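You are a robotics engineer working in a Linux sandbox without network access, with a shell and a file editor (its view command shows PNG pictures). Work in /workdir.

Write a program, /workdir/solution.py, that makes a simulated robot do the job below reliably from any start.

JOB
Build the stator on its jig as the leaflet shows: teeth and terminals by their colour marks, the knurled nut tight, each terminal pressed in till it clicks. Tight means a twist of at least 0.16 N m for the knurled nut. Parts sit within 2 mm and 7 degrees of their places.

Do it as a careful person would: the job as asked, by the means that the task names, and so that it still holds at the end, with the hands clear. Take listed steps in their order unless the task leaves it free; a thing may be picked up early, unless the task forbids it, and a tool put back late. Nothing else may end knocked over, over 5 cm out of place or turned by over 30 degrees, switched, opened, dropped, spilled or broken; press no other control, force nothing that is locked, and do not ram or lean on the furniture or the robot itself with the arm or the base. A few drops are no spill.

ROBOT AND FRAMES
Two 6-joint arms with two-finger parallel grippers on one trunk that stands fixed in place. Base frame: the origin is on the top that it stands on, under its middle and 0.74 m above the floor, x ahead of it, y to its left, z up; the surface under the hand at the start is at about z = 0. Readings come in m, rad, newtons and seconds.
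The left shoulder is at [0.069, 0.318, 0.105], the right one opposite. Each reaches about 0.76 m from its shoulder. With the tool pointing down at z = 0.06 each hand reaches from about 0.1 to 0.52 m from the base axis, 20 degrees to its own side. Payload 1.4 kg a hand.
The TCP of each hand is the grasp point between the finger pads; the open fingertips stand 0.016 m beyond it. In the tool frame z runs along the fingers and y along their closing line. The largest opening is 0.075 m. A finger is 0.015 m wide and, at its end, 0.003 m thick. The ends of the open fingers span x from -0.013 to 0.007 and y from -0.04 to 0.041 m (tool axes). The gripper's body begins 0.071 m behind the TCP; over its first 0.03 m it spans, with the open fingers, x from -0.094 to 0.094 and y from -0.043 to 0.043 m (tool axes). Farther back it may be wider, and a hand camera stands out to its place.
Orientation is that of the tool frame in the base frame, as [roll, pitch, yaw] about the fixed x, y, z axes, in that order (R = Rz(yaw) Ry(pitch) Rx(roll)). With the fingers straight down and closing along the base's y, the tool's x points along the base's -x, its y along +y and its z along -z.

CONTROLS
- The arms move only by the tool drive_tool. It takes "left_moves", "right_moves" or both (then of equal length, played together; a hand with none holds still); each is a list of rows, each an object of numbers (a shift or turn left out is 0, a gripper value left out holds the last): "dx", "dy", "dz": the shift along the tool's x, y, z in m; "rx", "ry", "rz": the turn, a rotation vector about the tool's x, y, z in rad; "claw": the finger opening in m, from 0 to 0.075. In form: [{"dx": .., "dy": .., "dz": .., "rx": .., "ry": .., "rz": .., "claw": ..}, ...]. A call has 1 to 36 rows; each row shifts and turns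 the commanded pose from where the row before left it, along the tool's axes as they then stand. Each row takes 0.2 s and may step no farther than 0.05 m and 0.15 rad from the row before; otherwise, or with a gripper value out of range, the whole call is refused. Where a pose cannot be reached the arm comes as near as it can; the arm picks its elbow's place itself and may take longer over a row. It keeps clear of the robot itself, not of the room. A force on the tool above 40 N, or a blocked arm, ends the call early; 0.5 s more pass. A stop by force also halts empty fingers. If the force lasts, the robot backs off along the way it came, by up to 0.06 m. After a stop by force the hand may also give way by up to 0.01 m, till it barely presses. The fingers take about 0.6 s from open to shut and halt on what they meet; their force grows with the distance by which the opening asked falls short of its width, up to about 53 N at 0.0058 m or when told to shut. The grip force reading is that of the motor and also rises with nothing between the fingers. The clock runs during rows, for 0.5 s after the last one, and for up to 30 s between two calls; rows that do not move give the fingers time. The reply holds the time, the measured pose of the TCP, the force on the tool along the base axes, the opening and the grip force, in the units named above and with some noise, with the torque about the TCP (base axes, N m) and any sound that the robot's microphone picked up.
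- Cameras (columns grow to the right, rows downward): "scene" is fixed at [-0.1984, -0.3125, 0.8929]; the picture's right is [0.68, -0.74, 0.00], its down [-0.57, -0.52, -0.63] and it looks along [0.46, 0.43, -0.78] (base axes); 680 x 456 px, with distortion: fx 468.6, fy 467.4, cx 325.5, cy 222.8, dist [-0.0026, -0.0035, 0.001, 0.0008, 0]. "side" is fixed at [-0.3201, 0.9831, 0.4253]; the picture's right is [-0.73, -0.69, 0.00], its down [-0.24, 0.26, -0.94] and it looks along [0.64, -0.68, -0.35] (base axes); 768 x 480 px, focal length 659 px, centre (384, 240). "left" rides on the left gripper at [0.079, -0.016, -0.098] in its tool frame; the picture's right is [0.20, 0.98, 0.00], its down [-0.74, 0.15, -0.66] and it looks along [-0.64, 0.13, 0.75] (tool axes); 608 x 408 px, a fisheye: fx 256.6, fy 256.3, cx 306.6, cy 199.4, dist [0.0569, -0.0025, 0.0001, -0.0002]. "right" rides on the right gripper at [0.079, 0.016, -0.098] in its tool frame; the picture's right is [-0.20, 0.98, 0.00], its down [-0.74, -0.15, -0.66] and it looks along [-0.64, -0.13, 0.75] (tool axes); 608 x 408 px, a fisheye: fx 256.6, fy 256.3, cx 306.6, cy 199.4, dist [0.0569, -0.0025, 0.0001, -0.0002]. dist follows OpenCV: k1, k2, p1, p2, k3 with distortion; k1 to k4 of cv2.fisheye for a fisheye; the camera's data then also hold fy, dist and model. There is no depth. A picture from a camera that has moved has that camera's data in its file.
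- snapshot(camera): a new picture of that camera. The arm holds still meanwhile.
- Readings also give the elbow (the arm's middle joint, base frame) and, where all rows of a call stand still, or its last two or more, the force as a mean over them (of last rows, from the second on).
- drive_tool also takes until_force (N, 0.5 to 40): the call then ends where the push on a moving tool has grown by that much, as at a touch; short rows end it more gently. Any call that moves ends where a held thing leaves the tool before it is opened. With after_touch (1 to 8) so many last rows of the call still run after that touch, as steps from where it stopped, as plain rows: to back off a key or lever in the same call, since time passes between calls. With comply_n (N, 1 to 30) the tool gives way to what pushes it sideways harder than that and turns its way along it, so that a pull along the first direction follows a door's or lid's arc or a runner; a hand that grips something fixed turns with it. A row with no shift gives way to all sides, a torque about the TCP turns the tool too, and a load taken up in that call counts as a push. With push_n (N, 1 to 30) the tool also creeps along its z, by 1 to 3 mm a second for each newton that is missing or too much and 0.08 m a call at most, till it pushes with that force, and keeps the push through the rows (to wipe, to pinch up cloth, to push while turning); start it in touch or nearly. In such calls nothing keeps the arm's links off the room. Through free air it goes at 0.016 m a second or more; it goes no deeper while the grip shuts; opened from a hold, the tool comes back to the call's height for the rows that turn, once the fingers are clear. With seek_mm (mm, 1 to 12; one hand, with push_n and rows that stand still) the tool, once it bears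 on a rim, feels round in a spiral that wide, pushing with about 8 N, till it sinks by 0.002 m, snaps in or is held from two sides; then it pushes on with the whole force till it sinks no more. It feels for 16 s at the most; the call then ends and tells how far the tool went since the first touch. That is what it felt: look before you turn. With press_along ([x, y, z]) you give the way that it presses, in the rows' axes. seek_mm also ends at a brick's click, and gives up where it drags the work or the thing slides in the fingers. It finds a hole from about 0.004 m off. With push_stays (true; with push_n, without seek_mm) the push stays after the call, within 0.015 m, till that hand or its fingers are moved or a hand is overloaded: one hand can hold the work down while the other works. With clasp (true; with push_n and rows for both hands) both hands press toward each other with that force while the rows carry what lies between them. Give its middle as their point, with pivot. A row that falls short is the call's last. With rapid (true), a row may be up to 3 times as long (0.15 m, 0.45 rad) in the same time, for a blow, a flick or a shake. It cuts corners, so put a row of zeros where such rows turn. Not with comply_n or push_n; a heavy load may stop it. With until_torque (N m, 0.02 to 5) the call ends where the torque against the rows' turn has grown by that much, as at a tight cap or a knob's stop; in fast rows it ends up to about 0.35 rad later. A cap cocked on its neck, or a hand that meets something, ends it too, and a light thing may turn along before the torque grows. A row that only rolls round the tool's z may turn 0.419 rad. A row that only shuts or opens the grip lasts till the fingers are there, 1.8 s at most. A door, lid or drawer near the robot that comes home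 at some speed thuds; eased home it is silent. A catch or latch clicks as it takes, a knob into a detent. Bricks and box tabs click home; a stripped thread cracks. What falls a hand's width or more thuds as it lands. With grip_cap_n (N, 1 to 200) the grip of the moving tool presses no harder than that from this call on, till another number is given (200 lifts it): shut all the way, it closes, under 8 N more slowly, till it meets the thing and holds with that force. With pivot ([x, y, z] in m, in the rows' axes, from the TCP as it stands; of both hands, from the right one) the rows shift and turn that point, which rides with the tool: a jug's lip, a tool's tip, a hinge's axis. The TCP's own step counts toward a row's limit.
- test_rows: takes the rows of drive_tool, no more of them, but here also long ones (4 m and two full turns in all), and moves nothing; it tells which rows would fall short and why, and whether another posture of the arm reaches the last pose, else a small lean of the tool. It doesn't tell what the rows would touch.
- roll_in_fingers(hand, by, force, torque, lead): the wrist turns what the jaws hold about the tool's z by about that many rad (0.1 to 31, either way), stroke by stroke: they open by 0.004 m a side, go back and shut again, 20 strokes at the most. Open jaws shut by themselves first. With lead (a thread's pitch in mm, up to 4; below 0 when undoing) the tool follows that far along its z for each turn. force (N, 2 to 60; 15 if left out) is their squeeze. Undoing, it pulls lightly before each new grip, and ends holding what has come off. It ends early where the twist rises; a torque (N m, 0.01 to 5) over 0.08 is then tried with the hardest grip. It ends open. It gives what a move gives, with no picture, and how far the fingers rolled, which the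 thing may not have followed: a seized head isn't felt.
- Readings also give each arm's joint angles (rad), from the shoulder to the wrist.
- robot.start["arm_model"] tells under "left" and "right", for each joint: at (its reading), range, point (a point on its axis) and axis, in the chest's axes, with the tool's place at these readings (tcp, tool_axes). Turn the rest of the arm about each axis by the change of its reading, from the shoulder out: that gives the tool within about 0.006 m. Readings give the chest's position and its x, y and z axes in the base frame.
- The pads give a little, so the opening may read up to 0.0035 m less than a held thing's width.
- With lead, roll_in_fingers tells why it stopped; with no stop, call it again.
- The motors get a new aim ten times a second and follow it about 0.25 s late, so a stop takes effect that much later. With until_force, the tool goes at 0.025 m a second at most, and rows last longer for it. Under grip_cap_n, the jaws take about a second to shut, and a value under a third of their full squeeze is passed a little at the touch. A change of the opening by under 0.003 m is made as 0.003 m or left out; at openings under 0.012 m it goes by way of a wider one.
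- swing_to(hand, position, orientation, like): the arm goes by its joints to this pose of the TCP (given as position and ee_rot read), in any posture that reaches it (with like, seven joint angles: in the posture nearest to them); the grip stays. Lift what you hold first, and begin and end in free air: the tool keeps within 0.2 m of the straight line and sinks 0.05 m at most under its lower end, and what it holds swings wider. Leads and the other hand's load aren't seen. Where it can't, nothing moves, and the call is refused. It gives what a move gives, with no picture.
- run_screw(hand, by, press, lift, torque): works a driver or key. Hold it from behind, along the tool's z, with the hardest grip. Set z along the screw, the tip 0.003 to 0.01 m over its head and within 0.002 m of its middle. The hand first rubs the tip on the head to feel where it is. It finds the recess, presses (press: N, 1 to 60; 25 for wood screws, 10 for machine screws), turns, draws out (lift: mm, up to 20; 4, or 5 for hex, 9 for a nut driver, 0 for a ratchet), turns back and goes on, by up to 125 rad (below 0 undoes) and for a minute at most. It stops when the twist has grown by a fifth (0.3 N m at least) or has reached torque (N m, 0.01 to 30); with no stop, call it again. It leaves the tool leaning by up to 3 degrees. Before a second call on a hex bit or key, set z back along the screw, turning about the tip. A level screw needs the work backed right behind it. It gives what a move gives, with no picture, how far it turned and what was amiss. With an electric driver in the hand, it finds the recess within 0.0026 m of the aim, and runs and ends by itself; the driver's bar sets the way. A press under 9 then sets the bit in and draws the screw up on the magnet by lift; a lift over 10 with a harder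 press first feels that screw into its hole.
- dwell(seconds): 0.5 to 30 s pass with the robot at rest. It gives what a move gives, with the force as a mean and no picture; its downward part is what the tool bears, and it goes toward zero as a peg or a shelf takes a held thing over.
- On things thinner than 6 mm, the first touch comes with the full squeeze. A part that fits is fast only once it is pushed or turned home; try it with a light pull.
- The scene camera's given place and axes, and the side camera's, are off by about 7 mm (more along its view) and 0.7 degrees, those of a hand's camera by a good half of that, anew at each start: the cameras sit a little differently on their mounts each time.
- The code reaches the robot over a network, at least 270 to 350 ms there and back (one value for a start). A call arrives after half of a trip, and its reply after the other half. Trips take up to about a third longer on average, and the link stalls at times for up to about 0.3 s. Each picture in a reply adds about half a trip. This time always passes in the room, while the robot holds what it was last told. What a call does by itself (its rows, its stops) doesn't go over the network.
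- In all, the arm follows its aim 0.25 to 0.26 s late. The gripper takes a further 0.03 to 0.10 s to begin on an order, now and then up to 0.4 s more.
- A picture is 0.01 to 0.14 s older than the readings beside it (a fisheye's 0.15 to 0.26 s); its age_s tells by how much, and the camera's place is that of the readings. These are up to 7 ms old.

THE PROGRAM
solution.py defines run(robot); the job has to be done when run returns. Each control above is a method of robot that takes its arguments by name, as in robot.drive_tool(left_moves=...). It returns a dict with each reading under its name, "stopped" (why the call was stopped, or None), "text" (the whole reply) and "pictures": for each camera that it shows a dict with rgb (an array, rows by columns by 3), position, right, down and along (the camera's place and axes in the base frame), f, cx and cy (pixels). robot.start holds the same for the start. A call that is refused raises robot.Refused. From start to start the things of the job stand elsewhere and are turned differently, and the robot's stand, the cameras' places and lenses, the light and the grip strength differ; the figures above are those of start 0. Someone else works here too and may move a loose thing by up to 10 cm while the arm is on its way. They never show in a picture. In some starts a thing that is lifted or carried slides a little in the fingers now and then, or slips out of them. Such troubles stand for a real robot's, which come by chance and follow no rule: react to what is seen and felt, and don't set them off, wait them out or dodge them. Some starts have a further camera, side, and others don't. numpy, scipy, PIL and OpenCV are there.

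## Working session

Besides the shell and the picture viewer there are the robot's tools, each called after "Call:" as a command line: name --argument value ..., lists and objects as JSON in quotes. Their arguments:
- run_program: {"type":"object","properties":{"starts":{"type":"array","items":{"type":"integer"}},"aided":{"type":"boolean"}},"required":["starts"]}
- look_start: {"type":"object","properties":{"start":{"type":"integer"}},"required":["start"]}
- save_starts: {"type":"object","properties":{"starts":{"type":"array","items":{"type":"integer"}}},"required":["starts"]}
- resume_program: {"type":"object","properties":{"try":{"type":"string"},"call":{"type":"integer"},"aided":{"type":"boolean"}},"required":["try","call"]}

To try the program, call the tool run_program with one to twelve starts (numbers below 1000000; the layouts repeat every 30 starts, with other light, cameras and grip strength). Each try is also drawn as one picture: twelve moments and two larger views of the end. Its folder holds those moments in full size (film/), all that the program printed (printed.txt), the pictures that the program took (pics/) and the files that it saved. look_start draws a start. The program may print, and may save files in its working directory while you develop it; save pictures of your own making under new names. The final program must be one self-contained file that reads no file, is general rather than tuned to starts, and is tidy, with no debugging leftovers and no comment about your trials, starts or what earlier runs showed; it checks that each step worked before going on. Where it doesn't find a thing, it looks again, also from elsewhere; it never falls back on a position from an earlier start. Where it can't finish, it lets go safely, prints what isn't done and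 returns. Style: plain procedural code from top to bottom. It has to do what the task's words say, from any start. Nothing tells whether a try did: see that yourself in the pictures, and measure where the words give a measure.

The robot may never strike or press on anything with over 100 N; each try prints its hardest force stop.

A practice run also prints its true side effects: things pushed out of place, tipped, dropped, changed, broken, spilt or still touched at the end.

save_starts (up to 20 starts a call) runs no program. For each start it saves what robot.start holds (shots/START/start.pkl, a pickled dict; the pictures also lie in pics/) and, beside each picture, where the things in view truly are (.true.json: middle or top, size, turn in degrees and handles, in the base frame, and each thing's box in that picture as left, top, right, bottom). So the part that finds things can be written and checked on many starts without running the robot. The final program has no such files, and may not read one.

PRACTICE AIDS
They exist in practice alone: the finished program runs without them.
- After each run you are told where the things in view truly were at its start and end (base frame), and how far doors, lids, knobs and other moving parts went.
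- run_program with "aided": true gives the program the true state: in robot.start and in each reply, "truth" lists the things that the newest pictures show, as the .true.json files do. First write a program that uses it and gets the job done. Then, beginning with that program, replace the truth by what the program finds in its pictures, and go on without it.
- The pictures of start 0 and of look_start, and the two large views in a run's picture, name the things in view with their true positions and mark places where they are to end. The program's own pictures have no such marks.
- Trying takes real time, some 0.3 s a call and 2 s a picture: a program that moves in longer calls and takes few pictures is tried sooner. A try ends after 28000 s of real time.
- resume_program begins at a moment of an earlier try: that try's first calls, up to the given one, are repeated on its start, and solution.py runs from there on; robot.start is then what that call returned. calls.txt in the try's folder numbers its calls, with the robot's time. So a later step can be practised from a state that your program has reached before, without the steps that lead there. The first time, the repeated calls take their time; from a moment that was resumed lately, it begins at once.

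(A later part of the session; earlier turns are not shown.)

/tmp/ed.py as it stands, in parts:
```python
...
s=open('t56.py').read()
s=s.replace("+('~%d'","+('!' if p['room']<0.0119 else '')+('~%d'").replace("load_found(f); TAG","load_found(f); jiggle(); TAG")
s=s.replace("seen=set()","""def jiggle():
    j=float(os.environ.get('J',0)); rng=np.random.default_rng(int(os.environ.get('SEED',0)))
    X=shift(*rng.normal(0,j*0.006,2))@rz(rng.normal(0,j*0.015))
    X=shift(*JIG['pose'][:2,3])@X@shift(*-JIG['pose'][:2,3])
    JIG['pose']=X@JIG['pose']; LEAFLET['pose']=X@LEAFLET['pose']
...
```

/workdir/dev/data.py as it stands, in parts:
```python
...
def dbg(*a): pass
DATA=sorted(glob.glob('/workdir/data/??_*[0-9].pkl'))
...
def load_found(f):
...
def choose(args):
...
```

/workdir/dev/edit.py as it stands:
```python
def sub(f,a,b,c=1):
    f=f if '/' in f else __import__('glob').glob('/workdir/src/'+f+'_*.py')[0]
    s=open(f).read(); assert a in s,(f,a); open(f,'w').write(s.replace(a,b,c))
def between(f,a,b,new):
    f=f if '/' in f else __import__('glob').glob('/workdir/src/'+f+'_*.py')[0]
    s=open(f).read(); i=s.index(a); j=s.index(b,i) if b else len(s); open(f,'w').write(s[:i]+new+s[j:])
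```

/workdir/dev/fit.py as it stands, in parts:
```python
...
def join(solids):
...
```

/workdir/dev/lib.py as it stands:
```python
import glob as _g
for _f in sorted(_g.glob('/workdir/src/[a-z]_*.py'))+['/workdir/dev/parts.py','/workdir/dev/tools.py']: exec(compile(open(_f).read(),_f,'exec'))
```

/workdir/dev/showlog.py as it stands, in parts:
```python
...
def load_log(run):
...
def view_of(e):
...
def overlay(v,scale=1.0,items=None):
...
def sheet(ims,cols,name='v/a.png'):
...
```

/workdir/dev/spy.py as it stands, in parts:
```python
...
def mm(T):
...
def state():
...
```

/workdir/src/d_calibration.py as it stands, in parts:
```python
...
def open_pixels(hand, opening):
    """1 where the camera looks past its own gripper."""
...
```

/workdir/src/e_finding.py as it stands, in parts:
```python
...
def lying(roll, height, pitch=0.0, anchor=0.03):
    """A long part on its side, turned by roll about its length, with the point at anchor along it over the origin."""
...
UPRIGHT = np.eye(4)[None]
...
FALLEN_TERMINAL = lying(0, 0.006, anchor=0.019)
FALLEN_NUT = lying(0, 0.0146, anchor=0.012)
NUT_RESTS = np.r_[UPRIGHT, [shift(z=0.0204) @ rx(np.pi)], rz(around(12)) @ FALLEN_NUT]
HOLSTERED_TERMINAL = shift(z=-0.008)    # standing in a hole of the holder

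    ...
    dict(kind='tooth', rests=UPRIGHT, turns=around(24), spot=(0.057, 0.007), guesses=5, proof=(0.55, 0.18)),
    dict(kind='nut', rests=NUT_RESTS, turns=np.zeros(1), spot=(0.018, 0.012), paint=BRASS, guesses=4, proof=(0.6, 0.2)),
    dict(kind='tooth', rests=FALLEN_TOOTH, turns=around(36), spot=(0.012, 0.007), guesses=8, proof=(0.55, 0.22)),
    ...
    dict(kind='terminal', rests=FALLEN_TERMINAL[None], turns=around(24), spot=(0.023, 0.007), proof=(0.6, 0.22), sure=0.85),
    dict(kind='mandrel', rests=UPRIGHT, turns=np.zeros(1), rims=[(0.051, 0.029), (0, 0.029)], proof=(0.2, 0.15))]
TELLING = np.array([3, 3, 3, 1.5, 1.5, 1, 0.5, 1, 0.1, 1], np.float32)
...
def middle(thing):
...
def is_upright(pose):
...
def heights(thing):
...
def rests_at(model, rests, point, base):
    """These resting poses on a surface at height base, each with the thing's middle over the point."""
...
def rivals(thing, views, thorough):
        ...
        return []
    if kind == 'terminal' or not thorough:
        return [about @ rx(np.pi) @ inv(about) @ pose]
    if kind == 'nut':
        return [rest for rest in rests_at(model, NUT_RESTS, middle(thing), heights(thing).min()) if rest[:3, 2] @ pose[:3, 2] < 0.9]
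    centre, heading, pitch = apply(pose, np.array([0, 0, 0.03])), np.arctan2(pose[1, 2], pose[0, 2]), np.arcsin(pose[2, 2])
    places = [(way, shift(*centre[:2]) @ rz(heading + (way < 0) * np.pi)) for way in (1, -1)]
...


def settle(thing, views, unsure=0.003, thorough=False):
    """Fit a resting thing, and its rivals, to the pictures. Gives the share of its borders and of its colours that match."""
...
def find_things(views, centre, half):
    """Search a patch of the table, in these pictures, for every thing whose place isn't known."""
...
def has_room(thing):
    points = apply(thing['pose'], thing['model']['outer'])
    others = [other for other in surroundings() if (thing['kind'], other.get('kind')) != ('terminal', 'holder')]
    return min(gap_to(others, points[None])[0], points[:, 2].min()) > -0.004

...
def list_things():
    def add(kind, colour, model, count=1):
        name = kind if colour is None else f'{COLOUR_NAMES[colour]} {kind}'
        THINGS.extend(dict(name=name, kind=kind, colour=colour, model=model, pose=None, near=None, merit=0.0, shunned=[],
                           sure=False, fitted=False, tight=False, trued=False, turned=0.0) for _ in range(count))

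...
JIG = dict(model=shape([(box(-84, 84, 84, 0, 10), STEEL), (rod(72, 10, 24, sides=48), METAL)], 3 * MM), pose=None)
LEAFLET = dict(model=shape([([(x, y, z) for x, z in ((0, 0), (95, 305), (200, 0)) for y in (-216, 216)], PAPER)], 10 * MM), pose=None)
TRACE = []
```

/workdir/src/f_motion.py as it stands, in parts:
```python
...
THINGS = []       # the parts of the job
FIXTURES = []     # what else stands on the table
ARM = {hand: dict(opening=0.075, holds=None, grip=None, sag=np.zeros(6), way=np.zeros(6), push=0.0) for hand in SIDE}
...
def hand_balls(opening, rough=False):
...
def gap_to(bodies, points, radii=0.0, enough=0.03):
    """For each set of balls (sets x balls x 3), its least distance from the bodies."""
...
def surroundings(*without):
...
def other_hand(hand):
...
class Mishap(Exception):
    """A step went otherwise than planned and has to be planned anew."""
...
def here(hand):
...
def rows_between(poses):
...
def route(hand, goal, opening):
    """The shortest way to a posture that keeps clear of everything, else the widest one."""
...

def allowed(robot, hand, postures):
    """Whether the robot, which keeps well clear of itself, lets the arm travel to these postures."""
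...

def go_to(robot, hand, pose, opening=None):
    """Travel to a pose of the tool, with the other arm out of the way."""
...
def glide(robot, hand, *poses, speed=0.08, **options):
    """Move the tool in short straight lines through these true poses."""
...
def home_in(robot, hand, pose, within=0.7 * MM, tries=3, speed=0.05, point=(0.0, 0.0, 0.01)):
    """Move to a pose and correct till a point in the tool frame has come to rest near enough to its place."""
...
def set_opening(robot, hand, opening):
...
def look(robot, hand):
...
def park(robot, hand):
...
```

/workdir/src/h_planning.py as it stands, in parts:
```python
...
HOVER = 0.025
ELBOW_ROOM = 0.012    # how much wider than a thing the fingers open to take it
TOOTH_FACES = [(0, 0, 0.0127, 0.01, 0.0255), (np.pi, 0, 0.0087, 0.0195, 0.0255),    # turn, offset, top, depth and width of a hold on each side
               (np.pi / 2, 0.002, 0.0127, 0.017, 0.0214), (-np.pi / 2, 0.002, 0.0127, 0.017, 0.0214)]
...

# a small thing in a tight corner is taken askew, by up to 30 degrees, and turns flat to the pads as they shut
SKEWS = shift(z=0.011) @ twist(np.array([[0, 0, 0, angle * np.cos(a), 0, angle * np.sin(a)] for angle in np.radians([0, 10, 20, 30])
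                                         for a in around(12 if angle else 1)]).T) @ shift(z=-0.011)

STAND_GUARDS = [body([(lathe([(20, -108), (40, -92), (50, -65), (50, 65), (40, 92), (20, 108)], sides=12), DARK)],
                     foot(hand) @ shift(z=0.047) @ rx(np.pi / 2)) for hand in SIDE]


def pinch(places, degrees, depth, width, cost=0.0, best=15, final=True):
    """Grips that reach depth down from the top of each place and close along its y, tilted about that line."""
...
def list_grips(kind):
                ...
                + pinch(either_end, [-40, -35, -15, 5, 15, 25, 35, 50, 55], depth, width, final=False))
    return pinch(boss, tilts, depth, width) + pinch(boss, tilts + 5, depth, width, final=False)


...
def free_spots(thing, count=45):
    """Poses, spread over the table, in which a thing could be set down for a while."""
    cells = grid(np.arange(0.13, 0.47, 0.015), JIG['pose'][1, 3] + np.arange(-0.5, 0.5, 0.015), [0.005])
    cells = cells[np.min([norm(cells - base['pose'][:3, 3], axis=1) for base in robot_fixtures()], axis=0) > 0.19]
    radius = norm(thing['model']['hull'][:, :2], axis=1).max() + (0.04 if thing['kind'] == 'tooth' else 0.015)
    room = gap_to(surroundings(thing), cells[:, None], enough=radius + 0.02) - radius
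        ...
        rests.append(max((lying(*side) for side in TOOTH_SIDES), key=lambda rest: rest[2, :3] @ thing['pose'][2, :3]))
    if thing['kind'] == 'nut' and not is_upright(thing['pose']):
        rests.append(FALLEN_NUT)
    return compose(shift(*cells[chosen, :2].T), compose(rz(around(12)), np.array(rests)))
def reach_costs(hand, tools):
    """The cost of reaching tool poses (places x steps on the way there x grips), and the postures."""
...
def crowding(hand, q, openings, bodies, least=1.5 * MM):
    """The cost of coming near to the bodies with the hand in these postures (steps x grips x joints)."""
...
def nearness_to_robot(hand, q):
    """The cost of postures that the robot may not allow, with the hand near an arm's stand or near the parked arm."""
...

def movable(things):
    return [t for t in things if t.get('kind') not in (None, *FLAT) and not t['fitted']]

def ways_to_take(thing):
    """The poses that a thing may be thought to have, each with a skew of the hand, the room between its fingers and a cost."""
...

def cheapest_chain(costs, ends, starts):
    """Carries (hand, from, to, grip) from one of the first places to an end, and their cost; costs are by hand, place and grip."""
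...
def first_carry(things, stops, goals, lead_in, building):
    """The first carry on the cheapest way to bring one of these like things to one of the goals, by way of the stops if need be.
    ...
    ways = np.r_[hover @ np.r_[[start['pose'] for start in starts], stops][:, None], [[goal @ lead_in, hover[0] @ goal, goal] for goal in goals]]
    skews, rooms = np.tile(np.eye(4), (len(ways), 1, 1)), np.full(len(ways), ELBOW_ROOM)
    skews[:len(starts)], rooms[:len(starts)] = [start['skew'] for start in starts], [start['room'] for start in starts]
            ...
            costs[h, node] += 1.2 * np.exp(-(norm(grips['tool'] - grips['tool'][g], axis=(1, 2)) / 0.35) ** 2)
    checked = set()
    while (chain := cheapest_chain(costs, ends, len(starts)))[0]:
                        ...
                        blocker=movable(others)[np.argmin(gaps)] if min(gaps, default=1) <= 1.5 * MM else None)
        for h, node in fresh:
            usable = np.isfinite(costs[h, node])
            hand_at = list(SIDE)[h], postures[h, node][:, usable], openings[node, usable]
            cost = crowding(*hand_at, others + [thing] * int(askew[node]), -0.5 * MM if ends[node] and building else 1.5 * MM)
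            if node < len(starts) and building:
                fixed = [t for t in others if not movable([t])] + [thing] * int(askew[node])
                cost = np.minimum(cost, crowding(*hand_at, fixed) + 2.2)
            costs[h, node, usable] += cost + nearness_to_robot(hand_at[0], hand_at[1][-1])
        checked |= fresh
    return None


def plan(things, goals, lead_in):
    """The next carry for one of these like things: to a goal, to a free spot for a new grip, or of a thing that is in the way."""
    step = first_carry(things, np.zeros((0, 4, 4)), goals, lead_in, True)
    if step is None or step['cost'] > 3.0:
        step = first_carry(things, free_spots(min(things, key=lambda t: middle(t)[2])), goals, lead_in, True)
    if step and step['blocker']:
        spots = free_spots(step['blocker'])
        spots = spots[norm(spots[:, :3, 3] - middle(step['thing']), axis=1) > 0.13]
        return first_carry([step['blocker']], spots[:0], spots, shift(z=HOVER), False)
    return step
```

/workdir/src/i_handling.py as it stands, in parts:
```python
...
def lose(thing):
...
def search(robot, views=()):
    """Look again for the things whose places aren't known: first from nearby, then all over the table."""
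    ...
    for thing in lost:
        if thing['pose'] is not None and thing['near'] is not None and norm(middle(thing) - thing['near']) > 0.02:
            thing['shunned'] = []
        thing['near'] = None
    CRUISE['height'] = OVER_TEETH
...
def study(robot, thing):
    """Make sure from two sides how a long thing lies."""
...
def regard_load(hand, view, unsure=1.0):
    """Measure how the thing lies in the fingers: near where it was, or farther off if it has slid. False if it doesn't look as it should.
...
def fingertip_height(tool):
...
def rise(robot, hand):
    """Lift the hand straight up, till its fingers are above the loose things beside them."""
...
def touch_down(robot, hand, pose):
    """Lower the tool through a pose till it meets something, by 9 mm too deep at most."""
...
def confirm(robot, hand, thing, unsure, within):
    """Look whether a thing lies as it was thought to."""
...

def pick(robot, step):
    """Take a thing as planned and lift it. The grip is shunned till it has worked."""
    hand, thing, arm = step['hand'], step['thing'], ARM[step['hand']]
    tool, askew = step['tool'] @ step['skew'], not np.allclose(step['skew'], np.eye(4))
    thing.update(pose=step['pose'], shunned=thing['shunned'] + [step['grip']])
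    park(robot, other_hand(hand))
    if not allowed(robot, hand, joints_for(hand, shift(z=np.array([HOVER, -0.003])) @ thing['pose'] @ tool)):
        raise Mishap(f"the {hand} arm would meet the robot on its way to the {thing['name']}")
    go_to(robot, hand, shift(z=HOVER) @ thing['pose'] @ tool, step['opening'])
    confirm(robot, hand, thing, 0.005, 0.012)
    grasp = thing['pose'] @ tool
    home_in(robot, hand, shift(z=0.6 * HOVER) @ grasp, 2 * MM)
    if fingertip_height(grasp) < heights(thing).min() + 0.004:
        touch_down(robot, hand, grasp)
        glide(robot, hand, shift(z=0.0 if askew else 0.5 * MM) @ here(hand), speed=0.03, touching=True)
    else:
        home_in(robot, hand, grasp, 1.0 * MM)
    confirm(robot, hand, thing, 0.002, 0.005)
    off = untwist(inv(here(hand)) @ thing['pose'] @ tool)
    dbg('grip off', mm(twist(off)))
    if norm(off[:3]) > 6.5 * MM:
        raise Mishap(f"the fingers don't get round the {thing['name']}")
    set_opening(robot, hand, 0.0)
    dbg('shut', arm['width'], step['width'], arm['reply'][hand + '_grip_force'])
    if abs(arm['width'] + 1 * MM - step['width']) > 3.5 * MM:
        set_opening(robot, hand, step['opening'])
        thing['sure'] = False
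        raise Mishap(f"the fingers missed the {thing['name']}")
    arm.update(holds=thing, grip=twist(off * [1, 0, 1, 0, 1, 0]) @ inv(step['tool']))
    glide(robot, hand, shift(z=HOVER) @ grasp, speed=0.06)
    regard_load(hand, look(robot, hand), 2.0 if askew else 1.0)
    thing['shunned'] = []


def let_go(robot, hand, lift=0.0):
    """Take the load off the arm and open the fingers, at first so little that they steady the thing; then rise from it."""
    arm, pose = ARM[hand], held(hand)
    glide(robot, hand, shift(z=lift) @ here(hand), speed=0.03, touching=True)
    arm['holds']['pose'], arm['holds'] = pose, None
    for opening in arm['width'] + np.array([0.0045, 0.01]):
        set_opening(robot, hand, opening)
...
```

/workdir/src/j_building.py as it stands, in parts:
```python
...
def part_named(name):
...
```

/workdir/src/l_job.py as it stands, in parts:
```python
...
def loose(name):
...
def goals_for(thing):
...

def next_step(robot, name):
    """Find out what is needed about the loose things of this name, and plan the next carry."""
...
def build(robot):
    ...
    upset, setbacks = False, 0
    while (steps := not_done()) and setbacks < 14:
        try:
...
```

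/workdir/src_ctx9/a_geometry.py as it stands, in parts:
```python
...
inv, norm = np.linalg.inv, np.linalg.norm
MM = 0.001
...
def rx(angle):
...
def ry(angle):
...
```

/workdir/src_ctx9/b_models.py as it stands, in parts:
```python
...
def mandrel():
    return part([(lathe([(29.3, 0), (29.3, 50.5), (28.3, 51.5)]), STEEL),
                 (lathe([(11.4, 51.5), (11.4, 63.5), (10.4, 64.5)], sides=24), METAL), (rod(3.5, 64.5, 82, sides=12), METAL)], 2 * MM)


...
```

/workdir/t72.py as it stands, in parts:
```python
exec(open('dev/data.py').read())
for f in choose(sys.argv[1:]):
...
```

View /workdir/v/a.png

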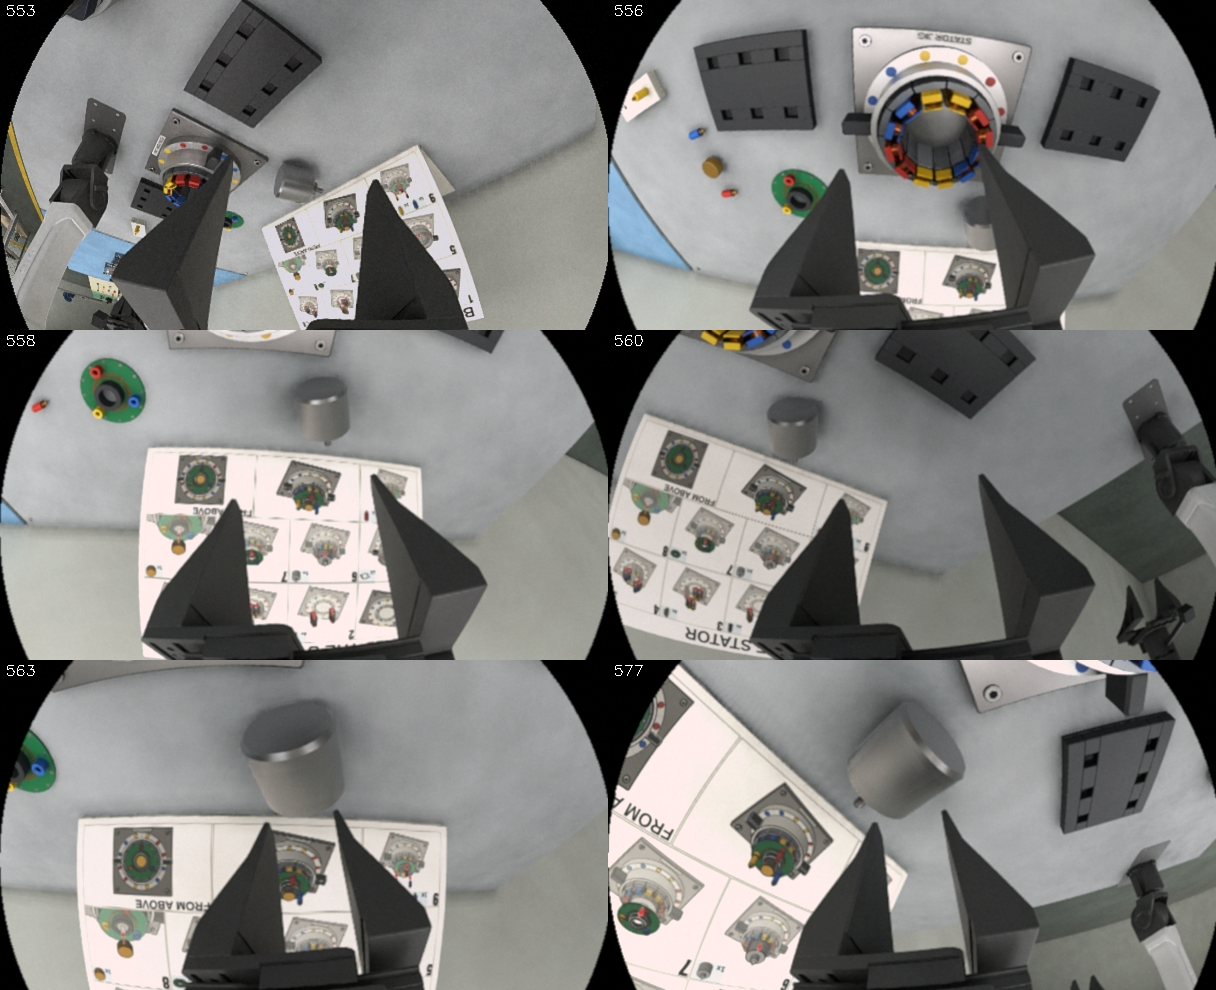

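```bash
cd /workdir && cp -r src src_ctx10 && export OMP_NUM_THREADS=1 OPENBLAS_NUM_THREADS=1; python3 - <<'E'
exec(open('/workdir/dev/edit.py').read())
sub('b','''    return part([(lathe([(29.3, 0), (29.3, 50.5), (28.3, 51.5)]), STEEL),
                 (lathe([(11.4, 51.5), (11.4, 63.5), (10.4, 64.5)], sides=24), METAL), (rod(3.5, 64.5, 82, sides=12), METAL)], 2 * MM)
''','''    model = part([(lathe([(26.3, 0), (29.3, 3), (29.3, 50.5), (28.3, 51.5)]), STEEL),
                  (lathe([(11.4, 51.5), (11.4, 63.5), (10.4, 64.5)], sides=24), METAL), (rod(3.5, 64.5, 82, sides=12), METAL)], 2 * MM)
    return dict(model, middle=np.array([0, 0, 0.026]))
''')
sub('e','''FALLEN_NUT = lying(0, 0.0146, anchor=0.012)
NUT_RESTS = np.r_[UPRIGHT, [shift(z=0.0204) @ rx(np.pi)], rz(around(12)) @ FALLEN_NUT]
''','''FALLEN = dict(nut=lying(0, 0.0146, anchor=0.012), mandrel=lying(0, 0.0293, anchor=0.026))
RESTS = dict(nut=np.r_[UPRIGHT, [shift(z=0.0204) @ rx(np.pi)], rz(around(12)) @ FALLEN['nut']], mandrel=rz(around(12)) @ FALLEN['mandrel'])
''')
sub('e',"rests=NUT_RESTS,","rests=RESTS['nut'],")
sub('e','''(0, 0.029)], proof=(0.2, 0.15))]''','''(0, 0.029)], proof=(0.2, 0.15)),
    dict(kind='mandrel', rests=RESTS['mandrel'], turns=np.zeros(1), spot=(0.035, 0.03), paint=STEEL, unsure=0.006, proof=(0.2, 0.2))]''')
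sub('e','''    if kind == 'terminal' or not thorough:
        return [about @ rx(np.pi) @ inv(about) @ pose]
    if kind == 'nut':
        return [rest for rest in rests_at(model, NUT_RESTS, middle(thing), heights(thing).min()) if rest[:3, 2] @ pose[:3, 2] < 0.9]
''','''    if kind == 'mandrel' or kind == 'nut' and thorough:
        return [rest for rest in rests_at(model, RESTS[kind], middle(thing), heights(thing).min()) if rest[:3, 2] @ pose[:3, 2] < 0.9]
    if kind == 'terminal' or not thorough:
        return [about @ rx(np.pi) @ inv(about) @ pose]
''')
sub('h','''    if thing['kind'] == 'nut' and not is_upright(thing['pose']):
        rests.append(FALLEN_NUT)''','''    if thing['kind'] in FALLEN and not is_upright(thing['pose']):
        rests.append(FALLEN[thing['kind']])''')
sub('e','''    others = [other for other in surroundings() if (thing['kind'], other.get('kind')) != ('terminal', 'holder')]
    return min(gap_to(others, points[None])[0], points[:, 2].min()) > -0.004''','''    others = [other for other in [JIG] + surroundings()[len(FIXTURES):] if (thing['kind'], other.get('kind')) != ('terminal', 'holder')]
    return min(gap_to(others, points[None])[0], gap_to(FIXTURES, points[None])[0] + 0.01, points[:, 2].min()) > -0.004''')
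E
cat > t75.py <<'E'
exec(open('dev/showlog.py').read())
L=load_log('038_start36')
for lo,hi,ins in ((552,560,(563,)),(566,574,(577,)),(580,588,(591,)),(594,602,(605,)),(608,616,(619,))):
    V=[view_of(e) for n,e in L.items() if lo<=n<=hi]; m=part_named('mandrel'); m['pose']=None; m['sure']=False
    for t in THINGS:
        if t['kind']=='mandrel': t['model']=mandrel()
    for a in ARM.values(): a['holds']=None
    t0=time.process_time()
    find_things(V,[0.33,-0.1],(0.17,0.17)); P=m['pose']
    print(lo,round(time.process_time()-t0),P if P is None else (middle(m),P[:3,2],m['merit']),[(r[1].round(3),round(float(r[2]),2),round(float(r[3]),2)) for r in TRACE][:12]); TRACE.clear()
    if P is None: continue
    ims=[overlay(v,1.0,[(m['model'],P)])[:330] for v in V]
    for n in ins:
        v=view_of(L[n]); m['pose']=P; print('  inspect',settle(m,[v],0.005,True),middle(m),m['pose'][:3,2]); ims.append(overlay(v,1.0,[(m['model'],m['pose'])])[:330])
    if lo==552: sheet(ims,2)
E
python3 t75.py
```

```text
552 1 (array([ 0.3755, -0.1386,  0.0305]), array([ 0.9479,  0.3184, -0.0068]), np.float64(0.713705473374517)) [(array([ 0.378, -0.133,  0.026]), 0.78, 0.19), (array([ 0.277, -0.121,  0.026]), 0.48, 0.07), (array([ 0.339, -0.146,  0.027]), 0.59, 0.1), (array([ 0.375, -0.139,  0.031]), 0.74, 0.42)]
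[0] rivals [0.32 0.09 0.16 0.11 0.07 0.12 0.18 0.07 0.16 0.09 0.08] [0.73 0.58 0.74 0.7  0.65 0.72 0.68 0.63 0.65 0.8  0.66]
  inspect (np.float64(0.3156985784235704), np.float64(0.7302282812781886)) [ 0.3762 -0.1393  0.0322] [ 0.9523  0.305  -0.0107]
566 2 (array([ 0.3753, -0.139 ,  0.0307]), array([ 0.9454,  0.3259, -0.006 ]), np.float64(0.7617423093134046)) [(array([ 0.379, -0.135,  0.026]), 0.74, 0.21), (array([ 0.332, -0.153,  0.026]), 0.48, 0.12), (array([ 0.214, -0.065,  0.038]), 0.88, 0.1), (array([ 0.213, -0.071,  0.039]), 0.9, 0.1), (array([ 0.375, -0.139,  0.031]), 0.7, 0.48)]
[0] rivals [0.5  0.12 0.15 0.13 0.09 0.26 0.28 0.09 0.11 0.1  0.07] [0.64 0.72 0.63 0.52 0.68 0.73 0.72 0.6  0.64 0.45 0.47]
  inspect (np.float64(0.5040104270441955), np.float64(0.6428480856340438)) [ 0.3772 -0.1405  0.0314] [ 0.9428  0.3329 -0.0151]
580 1 (array([ 0.3755, -0.1391,  0.0289]), array([ 0.9446,  0.3282, -0.0018]), np.float64(0.7582560899304682)) [(array([ 0.369, -0.14 ,  0.025]), 0.72, 0.18), (array([ 0.327, -0.154,  0.026]), 0.6, 0.14), (array([ 0.315, -0.158,  0.036]), 0.52, 0.14), (array([0.18 , 0.021, 0.04 ]), 0.79, 0.1), (array([0.209, 0.019, 0.04 ]), 0.74, 0.09), (array([0.197, 0.02 , 0.04 ]), 0.77, 0.08), (array([0.197, 0.021, 0.04 ]), 0.81, 0.1), (array([ 0.375, -0.139,  0.029]), 0.62, 0.51)]
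[0] rivals [0.47 0.1  0.13 0.14 0.1  0.31 0.34 0.11 0.16 0.19 0.19] [0.72 0.87 0.69 0.83 0.69 0.77 0.76 0.85 0.71 0.67 0.79]
  inspect (np.float64(0.4741946722851126), np.float64(0.7179137266190053)) [ 0.377  -0.1392  0.0313] [ 0.9502  0.3117 -0.0027]
594 1 (array([ 0.3756, -0.1386,  0.0306]), array([ 0.9494,  0.314 , -0.0067]), np.float64(0.7089820600140267)) [(array([ 0.377, -0.133,  0.026]), 0.74, 0.19), (array([ 0.378, -0.135,  0.026]), 0.7, 0.19), (array([ 0.34 , -0.149,  0.025]), 0.52, 0.11), (array([ 0.376, -0.139,  0.031]), 0.67, 0.44)]
[0] rivals [0.6  0.15 0.16 0.19 0.16 0.37 0.55 0.13 0.13 0.15 0.12] [0.73 0.69 0.76 0.69 0.7  0.64 0.66 0.63 0.73 0.72 0.76]
  inspect (np.float64(0.5958490080569284), np.float64(0.7309436445680698)) [ 0.3777 -0.1406  0.0315] [ 0.9459  0.3246 -0.001 ]
608 2 (array([ 0.3755, -0.1393,  0.03  ]), array([ 0.9445,  0.3284, -0.0046]), np.float64(0.743261758606811)) [(array([ 0.373, -0.141,  0.026]), 0.67, 0.18), (array([ 0.266, -0.15 ,  0.027]), 0.87, 0.2), (array([ 0.332, -0.157,  0.026]), 0.54, 0.13), (array([0.181, 0.02 , 0.039]), 0.74, 0.09), (array([0.211, 0.02 , 0.039]), 0.73, 0.1), (array([0.18 , 0.026, 0.04 ]), 0.7, 0.07), (array([0.223, 0.026, 0.039]), 0.66, 0.06), (array([ 0.375, -0.139,  0.03 ]), 0.64, 0.49)]
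[0] rivals [0.26 0.06 0.06 0.11 0.06 0.11 0.12 0.09 0.06 0.1  0.07] [0.82 0.85 0.84 0.84 0.82 0.81 0.76 0.74 0.88 0.89 0.7 ]
  inspect (np.float64(0.2602725264789783), np.float64(0.8162848638732347)) [ 0.3762 -0.1397  0.0329] [ 0.954   0.2996 -0.0102]
```

```bash
cd /workdir && export OMP_NUM_THREADS=1 OPENBLAS_NUM_THREADS=1; python3 - <<'E'
exec(open('/workdir/dev/edit.py').read())
between('h','''
# a small thing in a tight corner''','''STAND_GUARDS =''','')
sub('h','''                     foot(hand) @ shift(z=0.047) @ rx(np.pi / 2)) for hand in SIDE]
''','''                     foot(hand) @ shift(z=0.047) @ rx(np.pi / 2)) for hand in SIDE]    # what the robot keeps its hands out of
FUMBLES = []    # where a thing could not be taken, and with which grip
''')
sub('h','''    return pinch(boss, tilts, depth, width) + pinch(boss, tilts + 5, depth, width, final=False)
''','''    grips = pinch(boss, tilts, depth, width) + pinch(boss, tilts + 5, depth, width, final=False)
    if kind == 'mandrel':
        grips += pinch(shift(-0.0293, 0, 0.026) @ ry(-np.pi / 2) @ both, np.arange(-50, 55, 10), 0.04, 0.0586, 0.2, final=False)
    return grips
''')
sub('h','''    cells = cells[np.min([norm(cells - base['pose'][:3, 3], axis=1) for base in robot_fixtures()], axis=0) > 0.19]
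''','''    shunned = [(base['pose'][:3, 3], 0.19) for base in robot_fixtures()] + [(fumble['place'], 0.05) for fumble in FUMBLES]
    cells = cells[np.all([norm((cells - place)[:, :2], axis=1) > distance for place, distance in shunned], axis=0)]
''')
sub('h','''def movable(things):''','''def hiding(hand, q, bodies):
    """The cost of postures in which something stands between the hand's camera and its fingertips."""
    sight = np.linspace([0, 0, 0.011], mount(hand)[:3, 3], 12)[3:]
    return 200 * np.clip(0.007 - gap_to(bodies, apply(tool_pose(hand, q), sight)), 0, 0.007)


def movable(things):''')
between('h','def ways_to_take','def cheapest_chain','''def fumbles_with(thing):
    return [fumble for fumble in FUMBLES if fumble['kind'] == thing['kind'] and norm(fumble['place'] - middle(thing)) < 0.02]


def ways_to_take(thing):
    """The poses that a thing may be thought to have, each with the room between the open fingers and a cost."""
    turns = rz(around(24 if thing['kind'] == 'terminal' and is_upright(thing['pose']) else 1))
    return [dict(thing=thing, pose=pose, room=room, cost=cost) for pose in thing['pose'] @ turns for room, cost in ((ELBOW_ROOM, 0.0), (0.0055, 1.0))]


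''')
between('h','''    skews, rooms = np.tile''','''    checked = set()''','''    ends, rooms = np.arange(len(ways)) >= len(ways) - len(goals), np.full(len(ways), ELBOW_ROOM)
    rooms[:len(starts)], rooms[ends & building] = [start['room'] for start in starts], 0.0
    openings = grips['width'] + rooms[:, None]
    costs, postures = map(np.array, zip(*[reach_costs(hand, ways[:, :, None] @ grips['tool']) for hand in SIDE]))
    costs += grips['cost'] / 2
    costs[:, (ends & building)[:, None] & ~grips['final'] | (openings > 0.075)] = np.inf
    for node, start in enumerate(starts):
        costs[:, node] += start['cost']
        for h, g in [fumble['grip'] for fumble in fumbles_with(start['thing'])]:
            costs[h, node] += 0.2 + 1.2 * np.exp(-(norm(grips['tool'] - grips['tool'][g], axis=(1, 2)) / 0.35) ** 2)
''')
between('h','''        for h, node in fresh:''',None,'''        for h, node in fresh:
            hand, usable, final = list(SIDE)[h], np.isfinite(costs[h, node]), ends[node] and building
            q, opening = postures[h, node][:, usable], openings[node, usable]
            cost = crowding(hand, q, opening, others, -0.5 * MM if final else 1.5 * MM)
            if node < len(starts) and building:
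                cost = np.minimum(cost, crowding(hand, q, opening, immovable(others)) + 2.2)
            costs[h, node, usable] += cost + nearness_to_robot(hand, q[-1]) + (0 if final else hiding(hand, q[-1], others))
        checked |= fresh
    return None


def plan(things, goals, lead_in):
    """The thing to move next and its carry, if there is one: one of these like things to a goal or to a free spot for a new grip,
    or a thing that is in their way."""
    step = first_carry(things, np.zeros((0, 4, 4)), goals, lead_in, True)
    if step is None or step['cost'] > 3.0:
        step = first_carry(things, free_spots(min(things, key=lambda t: middle(t)[2])), goals, lead_in, True)
    if step and step['blocker']:
        spots = free_spots(step['blocker'])
        spots = spots[norm(spots[:, :3, 3] - middle(step['thing']), axis=1) > 0.13]
        return step['blocker'], first_carry([step['blocker']], spots[:0], spots, shift(z=HOVER), False)
    return step['thing'] if step else things[np.random.randint(len(things))], step


def list_nudges(thing):
    """Ways to push a thing out of a corner with the fingertips, the best first: the hand, and the tool's poses from above it to the end."""
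    place, points, others = middle(thing), apply(thing['pose'], thing['model']['outer']), surroundings(thing)
    pokes = compose(compose(rz(around(12)), ry(np.radians([0, 15, 28, 40, 50]))), DOWN @ rz(around(8))) @ shift(z=-0.0157)
    pokes = shift(z=heights(thing).min() + MM - apply(pokes, hand_balls(NARROW)[:, :3])[..., 2].min(1)) @ pokes
    options = []
    for way in rz(around(16))[:, :3, 0]:
        track = points + [0, 0, 0.003] + way * np.linspace(0, NUDGE, 8)[:, None, None]
        gaps, end = gap_to(immovable(others), track), place + NUDGE * way
        if gaps.min() < min(gaps[0], 0.0) - 0.002 or gaps[0] < -0.015:
            continue
        cramped = 0.08 - gap_to(others + STAND_GUARDS, end[None, None], enough=0.08)[0] + abs(end[0] - np.clip(end[0], 0.13, 0.45))
        behind = (place - way * (((place - points) @ way).max() + 0.013)) * [1, 1, 0]
        tools = shift(*(behind + np.array([[0, 0, HOVER], 0 * way, NUDGE / 2 * way, NUDGE * way])).T)[:, None] @ pokes
        for hand in SIDE:
            (costs,), (q,) = reach_costs(hand, tools[None])
            in_view = sample(open_pixels(hand, 0.03), project(apply(inv(tools[0] @ mount(hand)), place[None])[:, 0])) > 0.99
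            usable = np.nonzero(np.isfinite(costs) & in_view)[0]
            if len(usable):
                q, opening = q[:, usable], np.full(len(usable), NARROW)
                costs = costs[usable] + crowding(hand, q, opening, others) + crowding(hand, q[:2], opening, [thing])
                costs += np.max([nearness_to_robot(hand, step) for step in q[1:]], 0) + 0.3 * np.random.random(len(usable))
                costs += 25 * cramped + 2 * (gap_to(movable(others), track[1:]).min() < 0)
                options += [(costs[i], hand, tools[:, usable[i]]) for i in np.argsort(costs)[:4] if np.isfinite(costs[i])]
    dbg('nudges', [(round(o[0], 1), o[1][0]) for o in sorted(options, key=lambda option: option[0])[:8]], len(options))
    return [option[1:] for option in sorted(options, key=lambda option: option[0])]


''')
sub('h','''def fumbles_with''','''def immovable(things):
    return [t for t in things if not movable([t])]


def fumbles_with''')
sub('h','''TOOTH_FACES =''','''NUDGE, NARROW = 0.07, 0.006    # how far a thing is pushed out of a corner, and the opening for that
TOOTH_FACES =''')
sub('e','''near=None, merit=0.0, shunned=[],
                           sure=False''','''near=None, merit=0.0,
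                           sure=False''')
sub('i','''        if thing['pose'] is not None and thing['near'] is not None and norm(middle(thing) - thing['near']) > 0.02:
            thing['shunned'] = []
''','')
between('i','def pick(','def let_go','''def pick(robot, step):
    """Take a thing as planned and lift it. The try counts as a fumble till it has worked."""
    hand, thing, tool, arm = step['hand'], step['thing'], step['tool'], ARM[step['hand']]
    thing['pose'] = step['pose']
    FUMBLES.append(dict(kind=thing['kind'], place=middle(thing), grip=step['grip'], tried=False))
    if not allowed(robot, hand, shift(z=np.array([HOVER, -0.003])) @ thing['pose'] @ tool):
        raise Mishap(f"the {hand} arm would meet the robot on its way to the {thing['name']}")
    FUMBLES[-1]['tried'] = True
    go_to(robot, hand, shift(z=HOVER) @ thing['pose'] @ tool, step['opening'])
    confirm(robot, hand, thing, 0.005, 0.012)
    grasp = thing['pose'] @ tool
    home_in(robot, hand, shift(z=0.6 * HOVER) @ grasp, 2 * MM)
    if fingertip_height(grasp) < heights(thing).min() + 0.004:
        touch_down(robot, hand, grasp)
        glide(robot, hand, shift(z=0.5 * MM) @ here(hand), speed=0.03, touching=True)
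    else:
        home_in(robot, hand, grasp, 1.0 * MM)
    confirm(robot, hand, thing, 0.002, 0.005)
    off = untwist(inv(here(hand)) @ thing['pose'] @ tool)
    dbg('grip off', mm(twist(off)))
    if norm(off[:3]) > 6.5 * MM:
        raise Mishap(f"the fingers don't get round the {thing['name']}")
    set_opening(robot, hand, 0.0)
    dbg('shut', arm['width'], step['width'], arm['reply'][hand + '_grip_force'])
    if abs(arm['width'] + 1 * MM - step['width']) > 3.5 * MM:
        set_opening(robot, hand, step['opening'])
        thing['sure'] = False
        raise Mishap(f"the fingers missed the {thing['name']}")
    arm.update(holds=thing, grip=twist(off * [1, 0, 1, 0, 1, 0]) @ inv(tool))
    glide(robot, hand, shift(z=HOVER) @ grasp, speed=0.06)
    regard_load(hand, look(robot, hand))
    FUMBLES.pop()


def nudge(robot, thing):
    """Push a thing out of a corner, along the table. False if there is no way to."""
    for hand, tools in list_nudges(thing)[:30]:
        if allowed(robot, hand, tools):
            break
    else:
        return False
    before, push = middle(thing), (tools[-1] - tools[1])[:3, 3]
    dbg('NUDGE', hand, thing['name'], before.round(3), push.round(3), tools[1][:3, 2].round(2))
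    for fumble in fumbles_with(thing):
        fumble['tried'] = False
    go_to(robot, hand, tools[0], NARROW)
    confirm(robot, hand, thing, 0.005, 0.012)
    touch_down(robot, hand, shift(*middle(thing) - before) @ tools[1])
    start = shift(z=MM) @ here(hand)
    glide(robot, hand, start, shift(*push) @ start, shift(*0.85 * push) @ start, speed=0.03, touching=True)
    dbg('pushed', mm(inv(shift(*0.85 * push) @ start) @ here(hand)), ARM[hand]['reply'][hand + '_ft_force'])
    thing['pose'] = shift(*push) @ thing['pose']
    rise(robot, hand)
    lose(thing)
    return True


''')
between('f','def allowed','def go_to','''def allowed(robot, hand, tools):
    """Whether the robot, which keeps well clear of itself, lets the hand travel to these poses."""
    park(robot, other_hand(hand))
    postures = joints_for(hand, tools)
    path = route(hand, postures[0], ARM[hand]['opening'])[0]
    poses = forward(hand, np.r_[[ARM[hand]['sent']], path[np.linspace(0, len(path) - 1, 12).astype(int)[1:]], postures[1:]])
    return 'would meet' not in robot.test_rows(**{hand + '_moves': rows_between(poses)})['text']


''')
between('l','''def next_step''','''    pick(robot, step)''','''def find_out(robot, name):
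    """Look for what is needed to be known about the loose things of this name. Gives those that have been seen."""
    if any(t['pose'] is None and t['near'] is not None for t in THINGS) or all(t['pose'] is None for t in loose(name)):
        search(robot)
    things = [t for t in loose(name) if t['pose'] is not None]
    if not things:
        raise Mishap(f'no {name} is to be seen')
    if not any(is_upright(t['pose']) for t in things):
        for thing in things:
            if not thing['sure']:
                study(robot, thing)
    return things


def bring(robot, name):
    """Build in one thing of this name; or move it to where it can be taken better, or another out of its way."""
    things = find_out(robot, name)
    thing, step = plan(things, *goals_for(things[0])[:2])
    cornered = step is None or step['cost'] > 6.0 or sum(fumble['tried'] for fumble in fumbles_with(thing)) > 2
    if cornered: dbg('CORNERED', thing['name'], step and step['cost'])
    if cornered and nudge(robot, thing):
        return
    if step is None:
        lose(thing)
        raise Mishap(f"there is no way to take the {thing['name']}")
    hand, goal = step['hand'], step['target']
    dbg('PLAN', hand, thing['name'], middle(thing).round(3), 'up' if is_upright(thing['pose']) else 'lying', int(step['grip'][1]), round(step['cost'], 1), 'FINAL' if step['final'] else goal[:3, 3].round(3))
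''')
sub('l','setbacks < 14','setbacks < 25')
E
cat > t56.py <<'E'
# planner test
exec(open('dev/data.py').read())
def sim(name):
    out=''
    for k in range(7):
        things=loose(name); goals,lead,_=goals_for(things[0])
        t,p=plan(things,goals,lead)
        if p is None or p['cost']>6:
            N=list_nudges(t); out+='<%s %s n%d'%(middle(t).round(3)[:2].tolist(),p and round(p['cost'],1),len(N))
            if N:
                push=(N[0][1][-1]-N[0][1][1])[:3,3]; t['pose']=shift(*0.9*push)@t['pose']; out+=' %s %s>'%(N[0][0][0],(push*1e3).round()[:2].tolist()); continue
        if p is None:
            t=things[0]; pickle.dump(state(),open('data/fail_%s_%s.state'%(TAG,name.replace(' ','_')),'wb'))
            out+='FAIL'+str([(middle(t).round(3).tolist(),'up' if is_upright(t['pose']) else 'lying') for t in things]); p=dict(thing=t,target=goals[0],final=True)
        else:
            out+=('' if p['thing']['name']==name else '['+p['thing']['name']+']')+p['hand'][0]+('' if is_upright(p['thing']['pose']) or 'term' in name else '_')+(str(p['grip'][1]) if not p['final'] else '')+('!' if p['room']<0.0119 else '')+('(%.1f)'%p['cost'] if p['cost']>4.2 else '')
        p['thing']['pose']=p['target']
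        if p['final']: p['thing']['fitted']=True; return out
    for t in things: t['fitted']=True
    return out+'LOOP'
def jiggle():
    j=float(os.environ.get('J',0)); rng=np.random.default_rng(int(os.environ.get('SEED',0)))
    X=shift(*rng.normal(0,j*0.006,2))@rz(rng.normal(0,j*0.015))
    X=shift(*JIG['pose'][:2,3])@X@shift(*-JIG['pose'][:2,3])
    JIG['pose']=X@JIG['pose']; LEAFLET['pose']=X@LEAFLET['pose']
    for t in THINGS:
        if t['pose'] is not None: t['pose']=shift(*rng.normal(0,j*0.001,3)*[1,1,0.5])@X@t['pose']

for f in choose(sys.argv[1:]) if sys.argv[1] not in 'ab' else [f for i,f in enumerate({os.path.basename(f)[:2]:f for f in DATA}.values()) if i%2=='ab'.index(sys.argv[1])]:
    load_found(f); jiggle(); TAG=os.path.basename(f)[:2]; t0=time.process_time(); o=[]
    for name in ORDER:
        while loose(name): o.append(('' if 'tooth' in name else name[0].upper()+':')+sim(name))
    print(TAG,round(time.process_time()-t0),' '.join(o),flush=True)
E
(timeout 560 python3 t56.py a > v/pa.txt 2>&1 &  timeout 560 python3 t56.py b > v/pb.txt 2>&1; wait); sort v/pa.txt v/pb.txt | cut -c1-250
```

```text
00 12 l l l l14l l l l l l l l l S:l M:l B:l N:r39l B:l11l Y:l17l R:r7l
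01 18 l l l r7l l l l r l l r2l <[0.111, 0.359] None n14 l [27.0, -65.0]><[0.135, 0.301] 7.7 n3 l [0.0, -70.0]>l59l S:l M:l B:l N:r39l B:l11(5.1)l Y:l15l R:r8l
02 14 l l l r r l r l r l r <[0.126, 0.267] 6.2 n46 l [27.0, 65.0]>l87l S:l M:l B:r N:r30l B:r Y:r17r R:r17r
03 22 l r l l59l l l r r l l l r_122r_114r S:l M:l B:r N:r B:r8r Y:r R:r6r
04 24 r r r r r r r r r r r r_139(4.4)r_141r S:l M:r B:r N:r B:r Y:r R:r8r
05 10 r r r r r r r r0r r r r r46r S:l M:r B:r N:r B:r17r Y:r15r R:r8r
06 41 r r r r r r r r_95r_87r r r r r_67r_58r S:l M:r B:r N:r B:r8r Y:r R:r8(4.3)l
07 13 r r r r48r r r r r r r r r_62r S:l M:r B:r N:r B:r Y:r17r R:r8r
08 16 l r r l l l l r_141r l r l r_45r S:l M:l B:r N:r B:<[0.144, -0.298] None n66 r [0.0, 70.0]>r23r Y:r7r R:r8r
09 11 l l l l l r l l l l l l S:l M:l B:l N:l B:l15l Y:r13l R:r17l
10 15 l l l l_73(4.6)l_58l l l l r20l l l l l2l S:l M:l B:l N:r30l B:r17l Y:r R:r8l
11 7 l r r r4r r r l r r r l r7l S:l M:l B:r N:r B:r Y:r6r R:r8r
12 31 l l l l115l l l l r2l l l l l_136l_141l S:l M:l B:l N:r30l B:l Y:r8l R:r2l
13 17 l r r l r l l l l r l l_67l_58l S:l M:r B:r N:r30l B:l11(4.6)l Y:r8r R:r
14 27 r r r l r l r l r r l33l r_95r_87r S:l M:l B:r N:r B:r Y:r8r R:r
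15 20 r r r7r r_161(4.5)r_141r r r r r r r r r8r S:l M:r B:r N:r B:r Y:r R:r
16 22 l l r7l <[0.141, 0.299] None n3 l [-27.0, 65.0]><[0.117, 0.357] None n11 l [27.0, -65.0]><[0.141, 0.299] None n3 l [-27.0, 65.0]><[0.117, 0.357] None n11 l [27.0, -65.0]><[0.141, 0.299] None n3 l [-27.0, 65.0]><[0.117, 0.357] None n11 l [27.0, 
17 11 l r r l l r r l_141l r l r l3l S:l M:r135(5.2)r B:r N:r B:r9r Y:r R:r
18 8 l l l r7r l r l r0r l l l r31r S:l M:l B:l N:r30l B:r Y:l R:r6l
19 23 r r r r7r r r l7l r_102(4.5)r_88r r r r l_87l S:l M:r B:r N:r B:r Y:r9r R:r
20 21 l l l r_16r l l l l l l l l S:l M:l B:r N:r129l B:<[0.129, -0.322] None n43 r [27.0, 65.0]>r4l Y:l8l R:r
21 10 l r r l r l l r l l r l3l S:l M:l B:r N:r B:r8r Y:r13r R:r
22 10 r r l r r r l r47r r r r r S:l M:r B:r N:r B:r16r Y:r7r R:r17r
23 7 r r r r31r r r r r2r r r r r_49r S:l M:r B:r N:r B:r8r Y:r8r R:r
24 5 r r r l8l r r r r r r r r S:l M:r B:r N:r B:r8r Y:r R:r8r
25 7 l l l l31l l l l l l l l l0l S:l M:l B:r N:l B:r8l Y:l R:l
26 35 l l r l27l l l r l_160(4.9)l_141l l l l l_84l_87l S:l M:l B:l N:l131l B:r7l Y:r8l R:r
27 8 l l l r8l l l l l l l l l7l S:l M:l B:r N:l B:r2l Y:l R:r8l
28 25 l l l l l l l l l l r r_160(4.5)r_141r S:l M:l B:l N:r30l B:l Y:r R:r8r
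29 12 r r r r3r r r r l_141l r r r r31r S:l M:r B:r N:r B:r8r Y:r8r R:r
```

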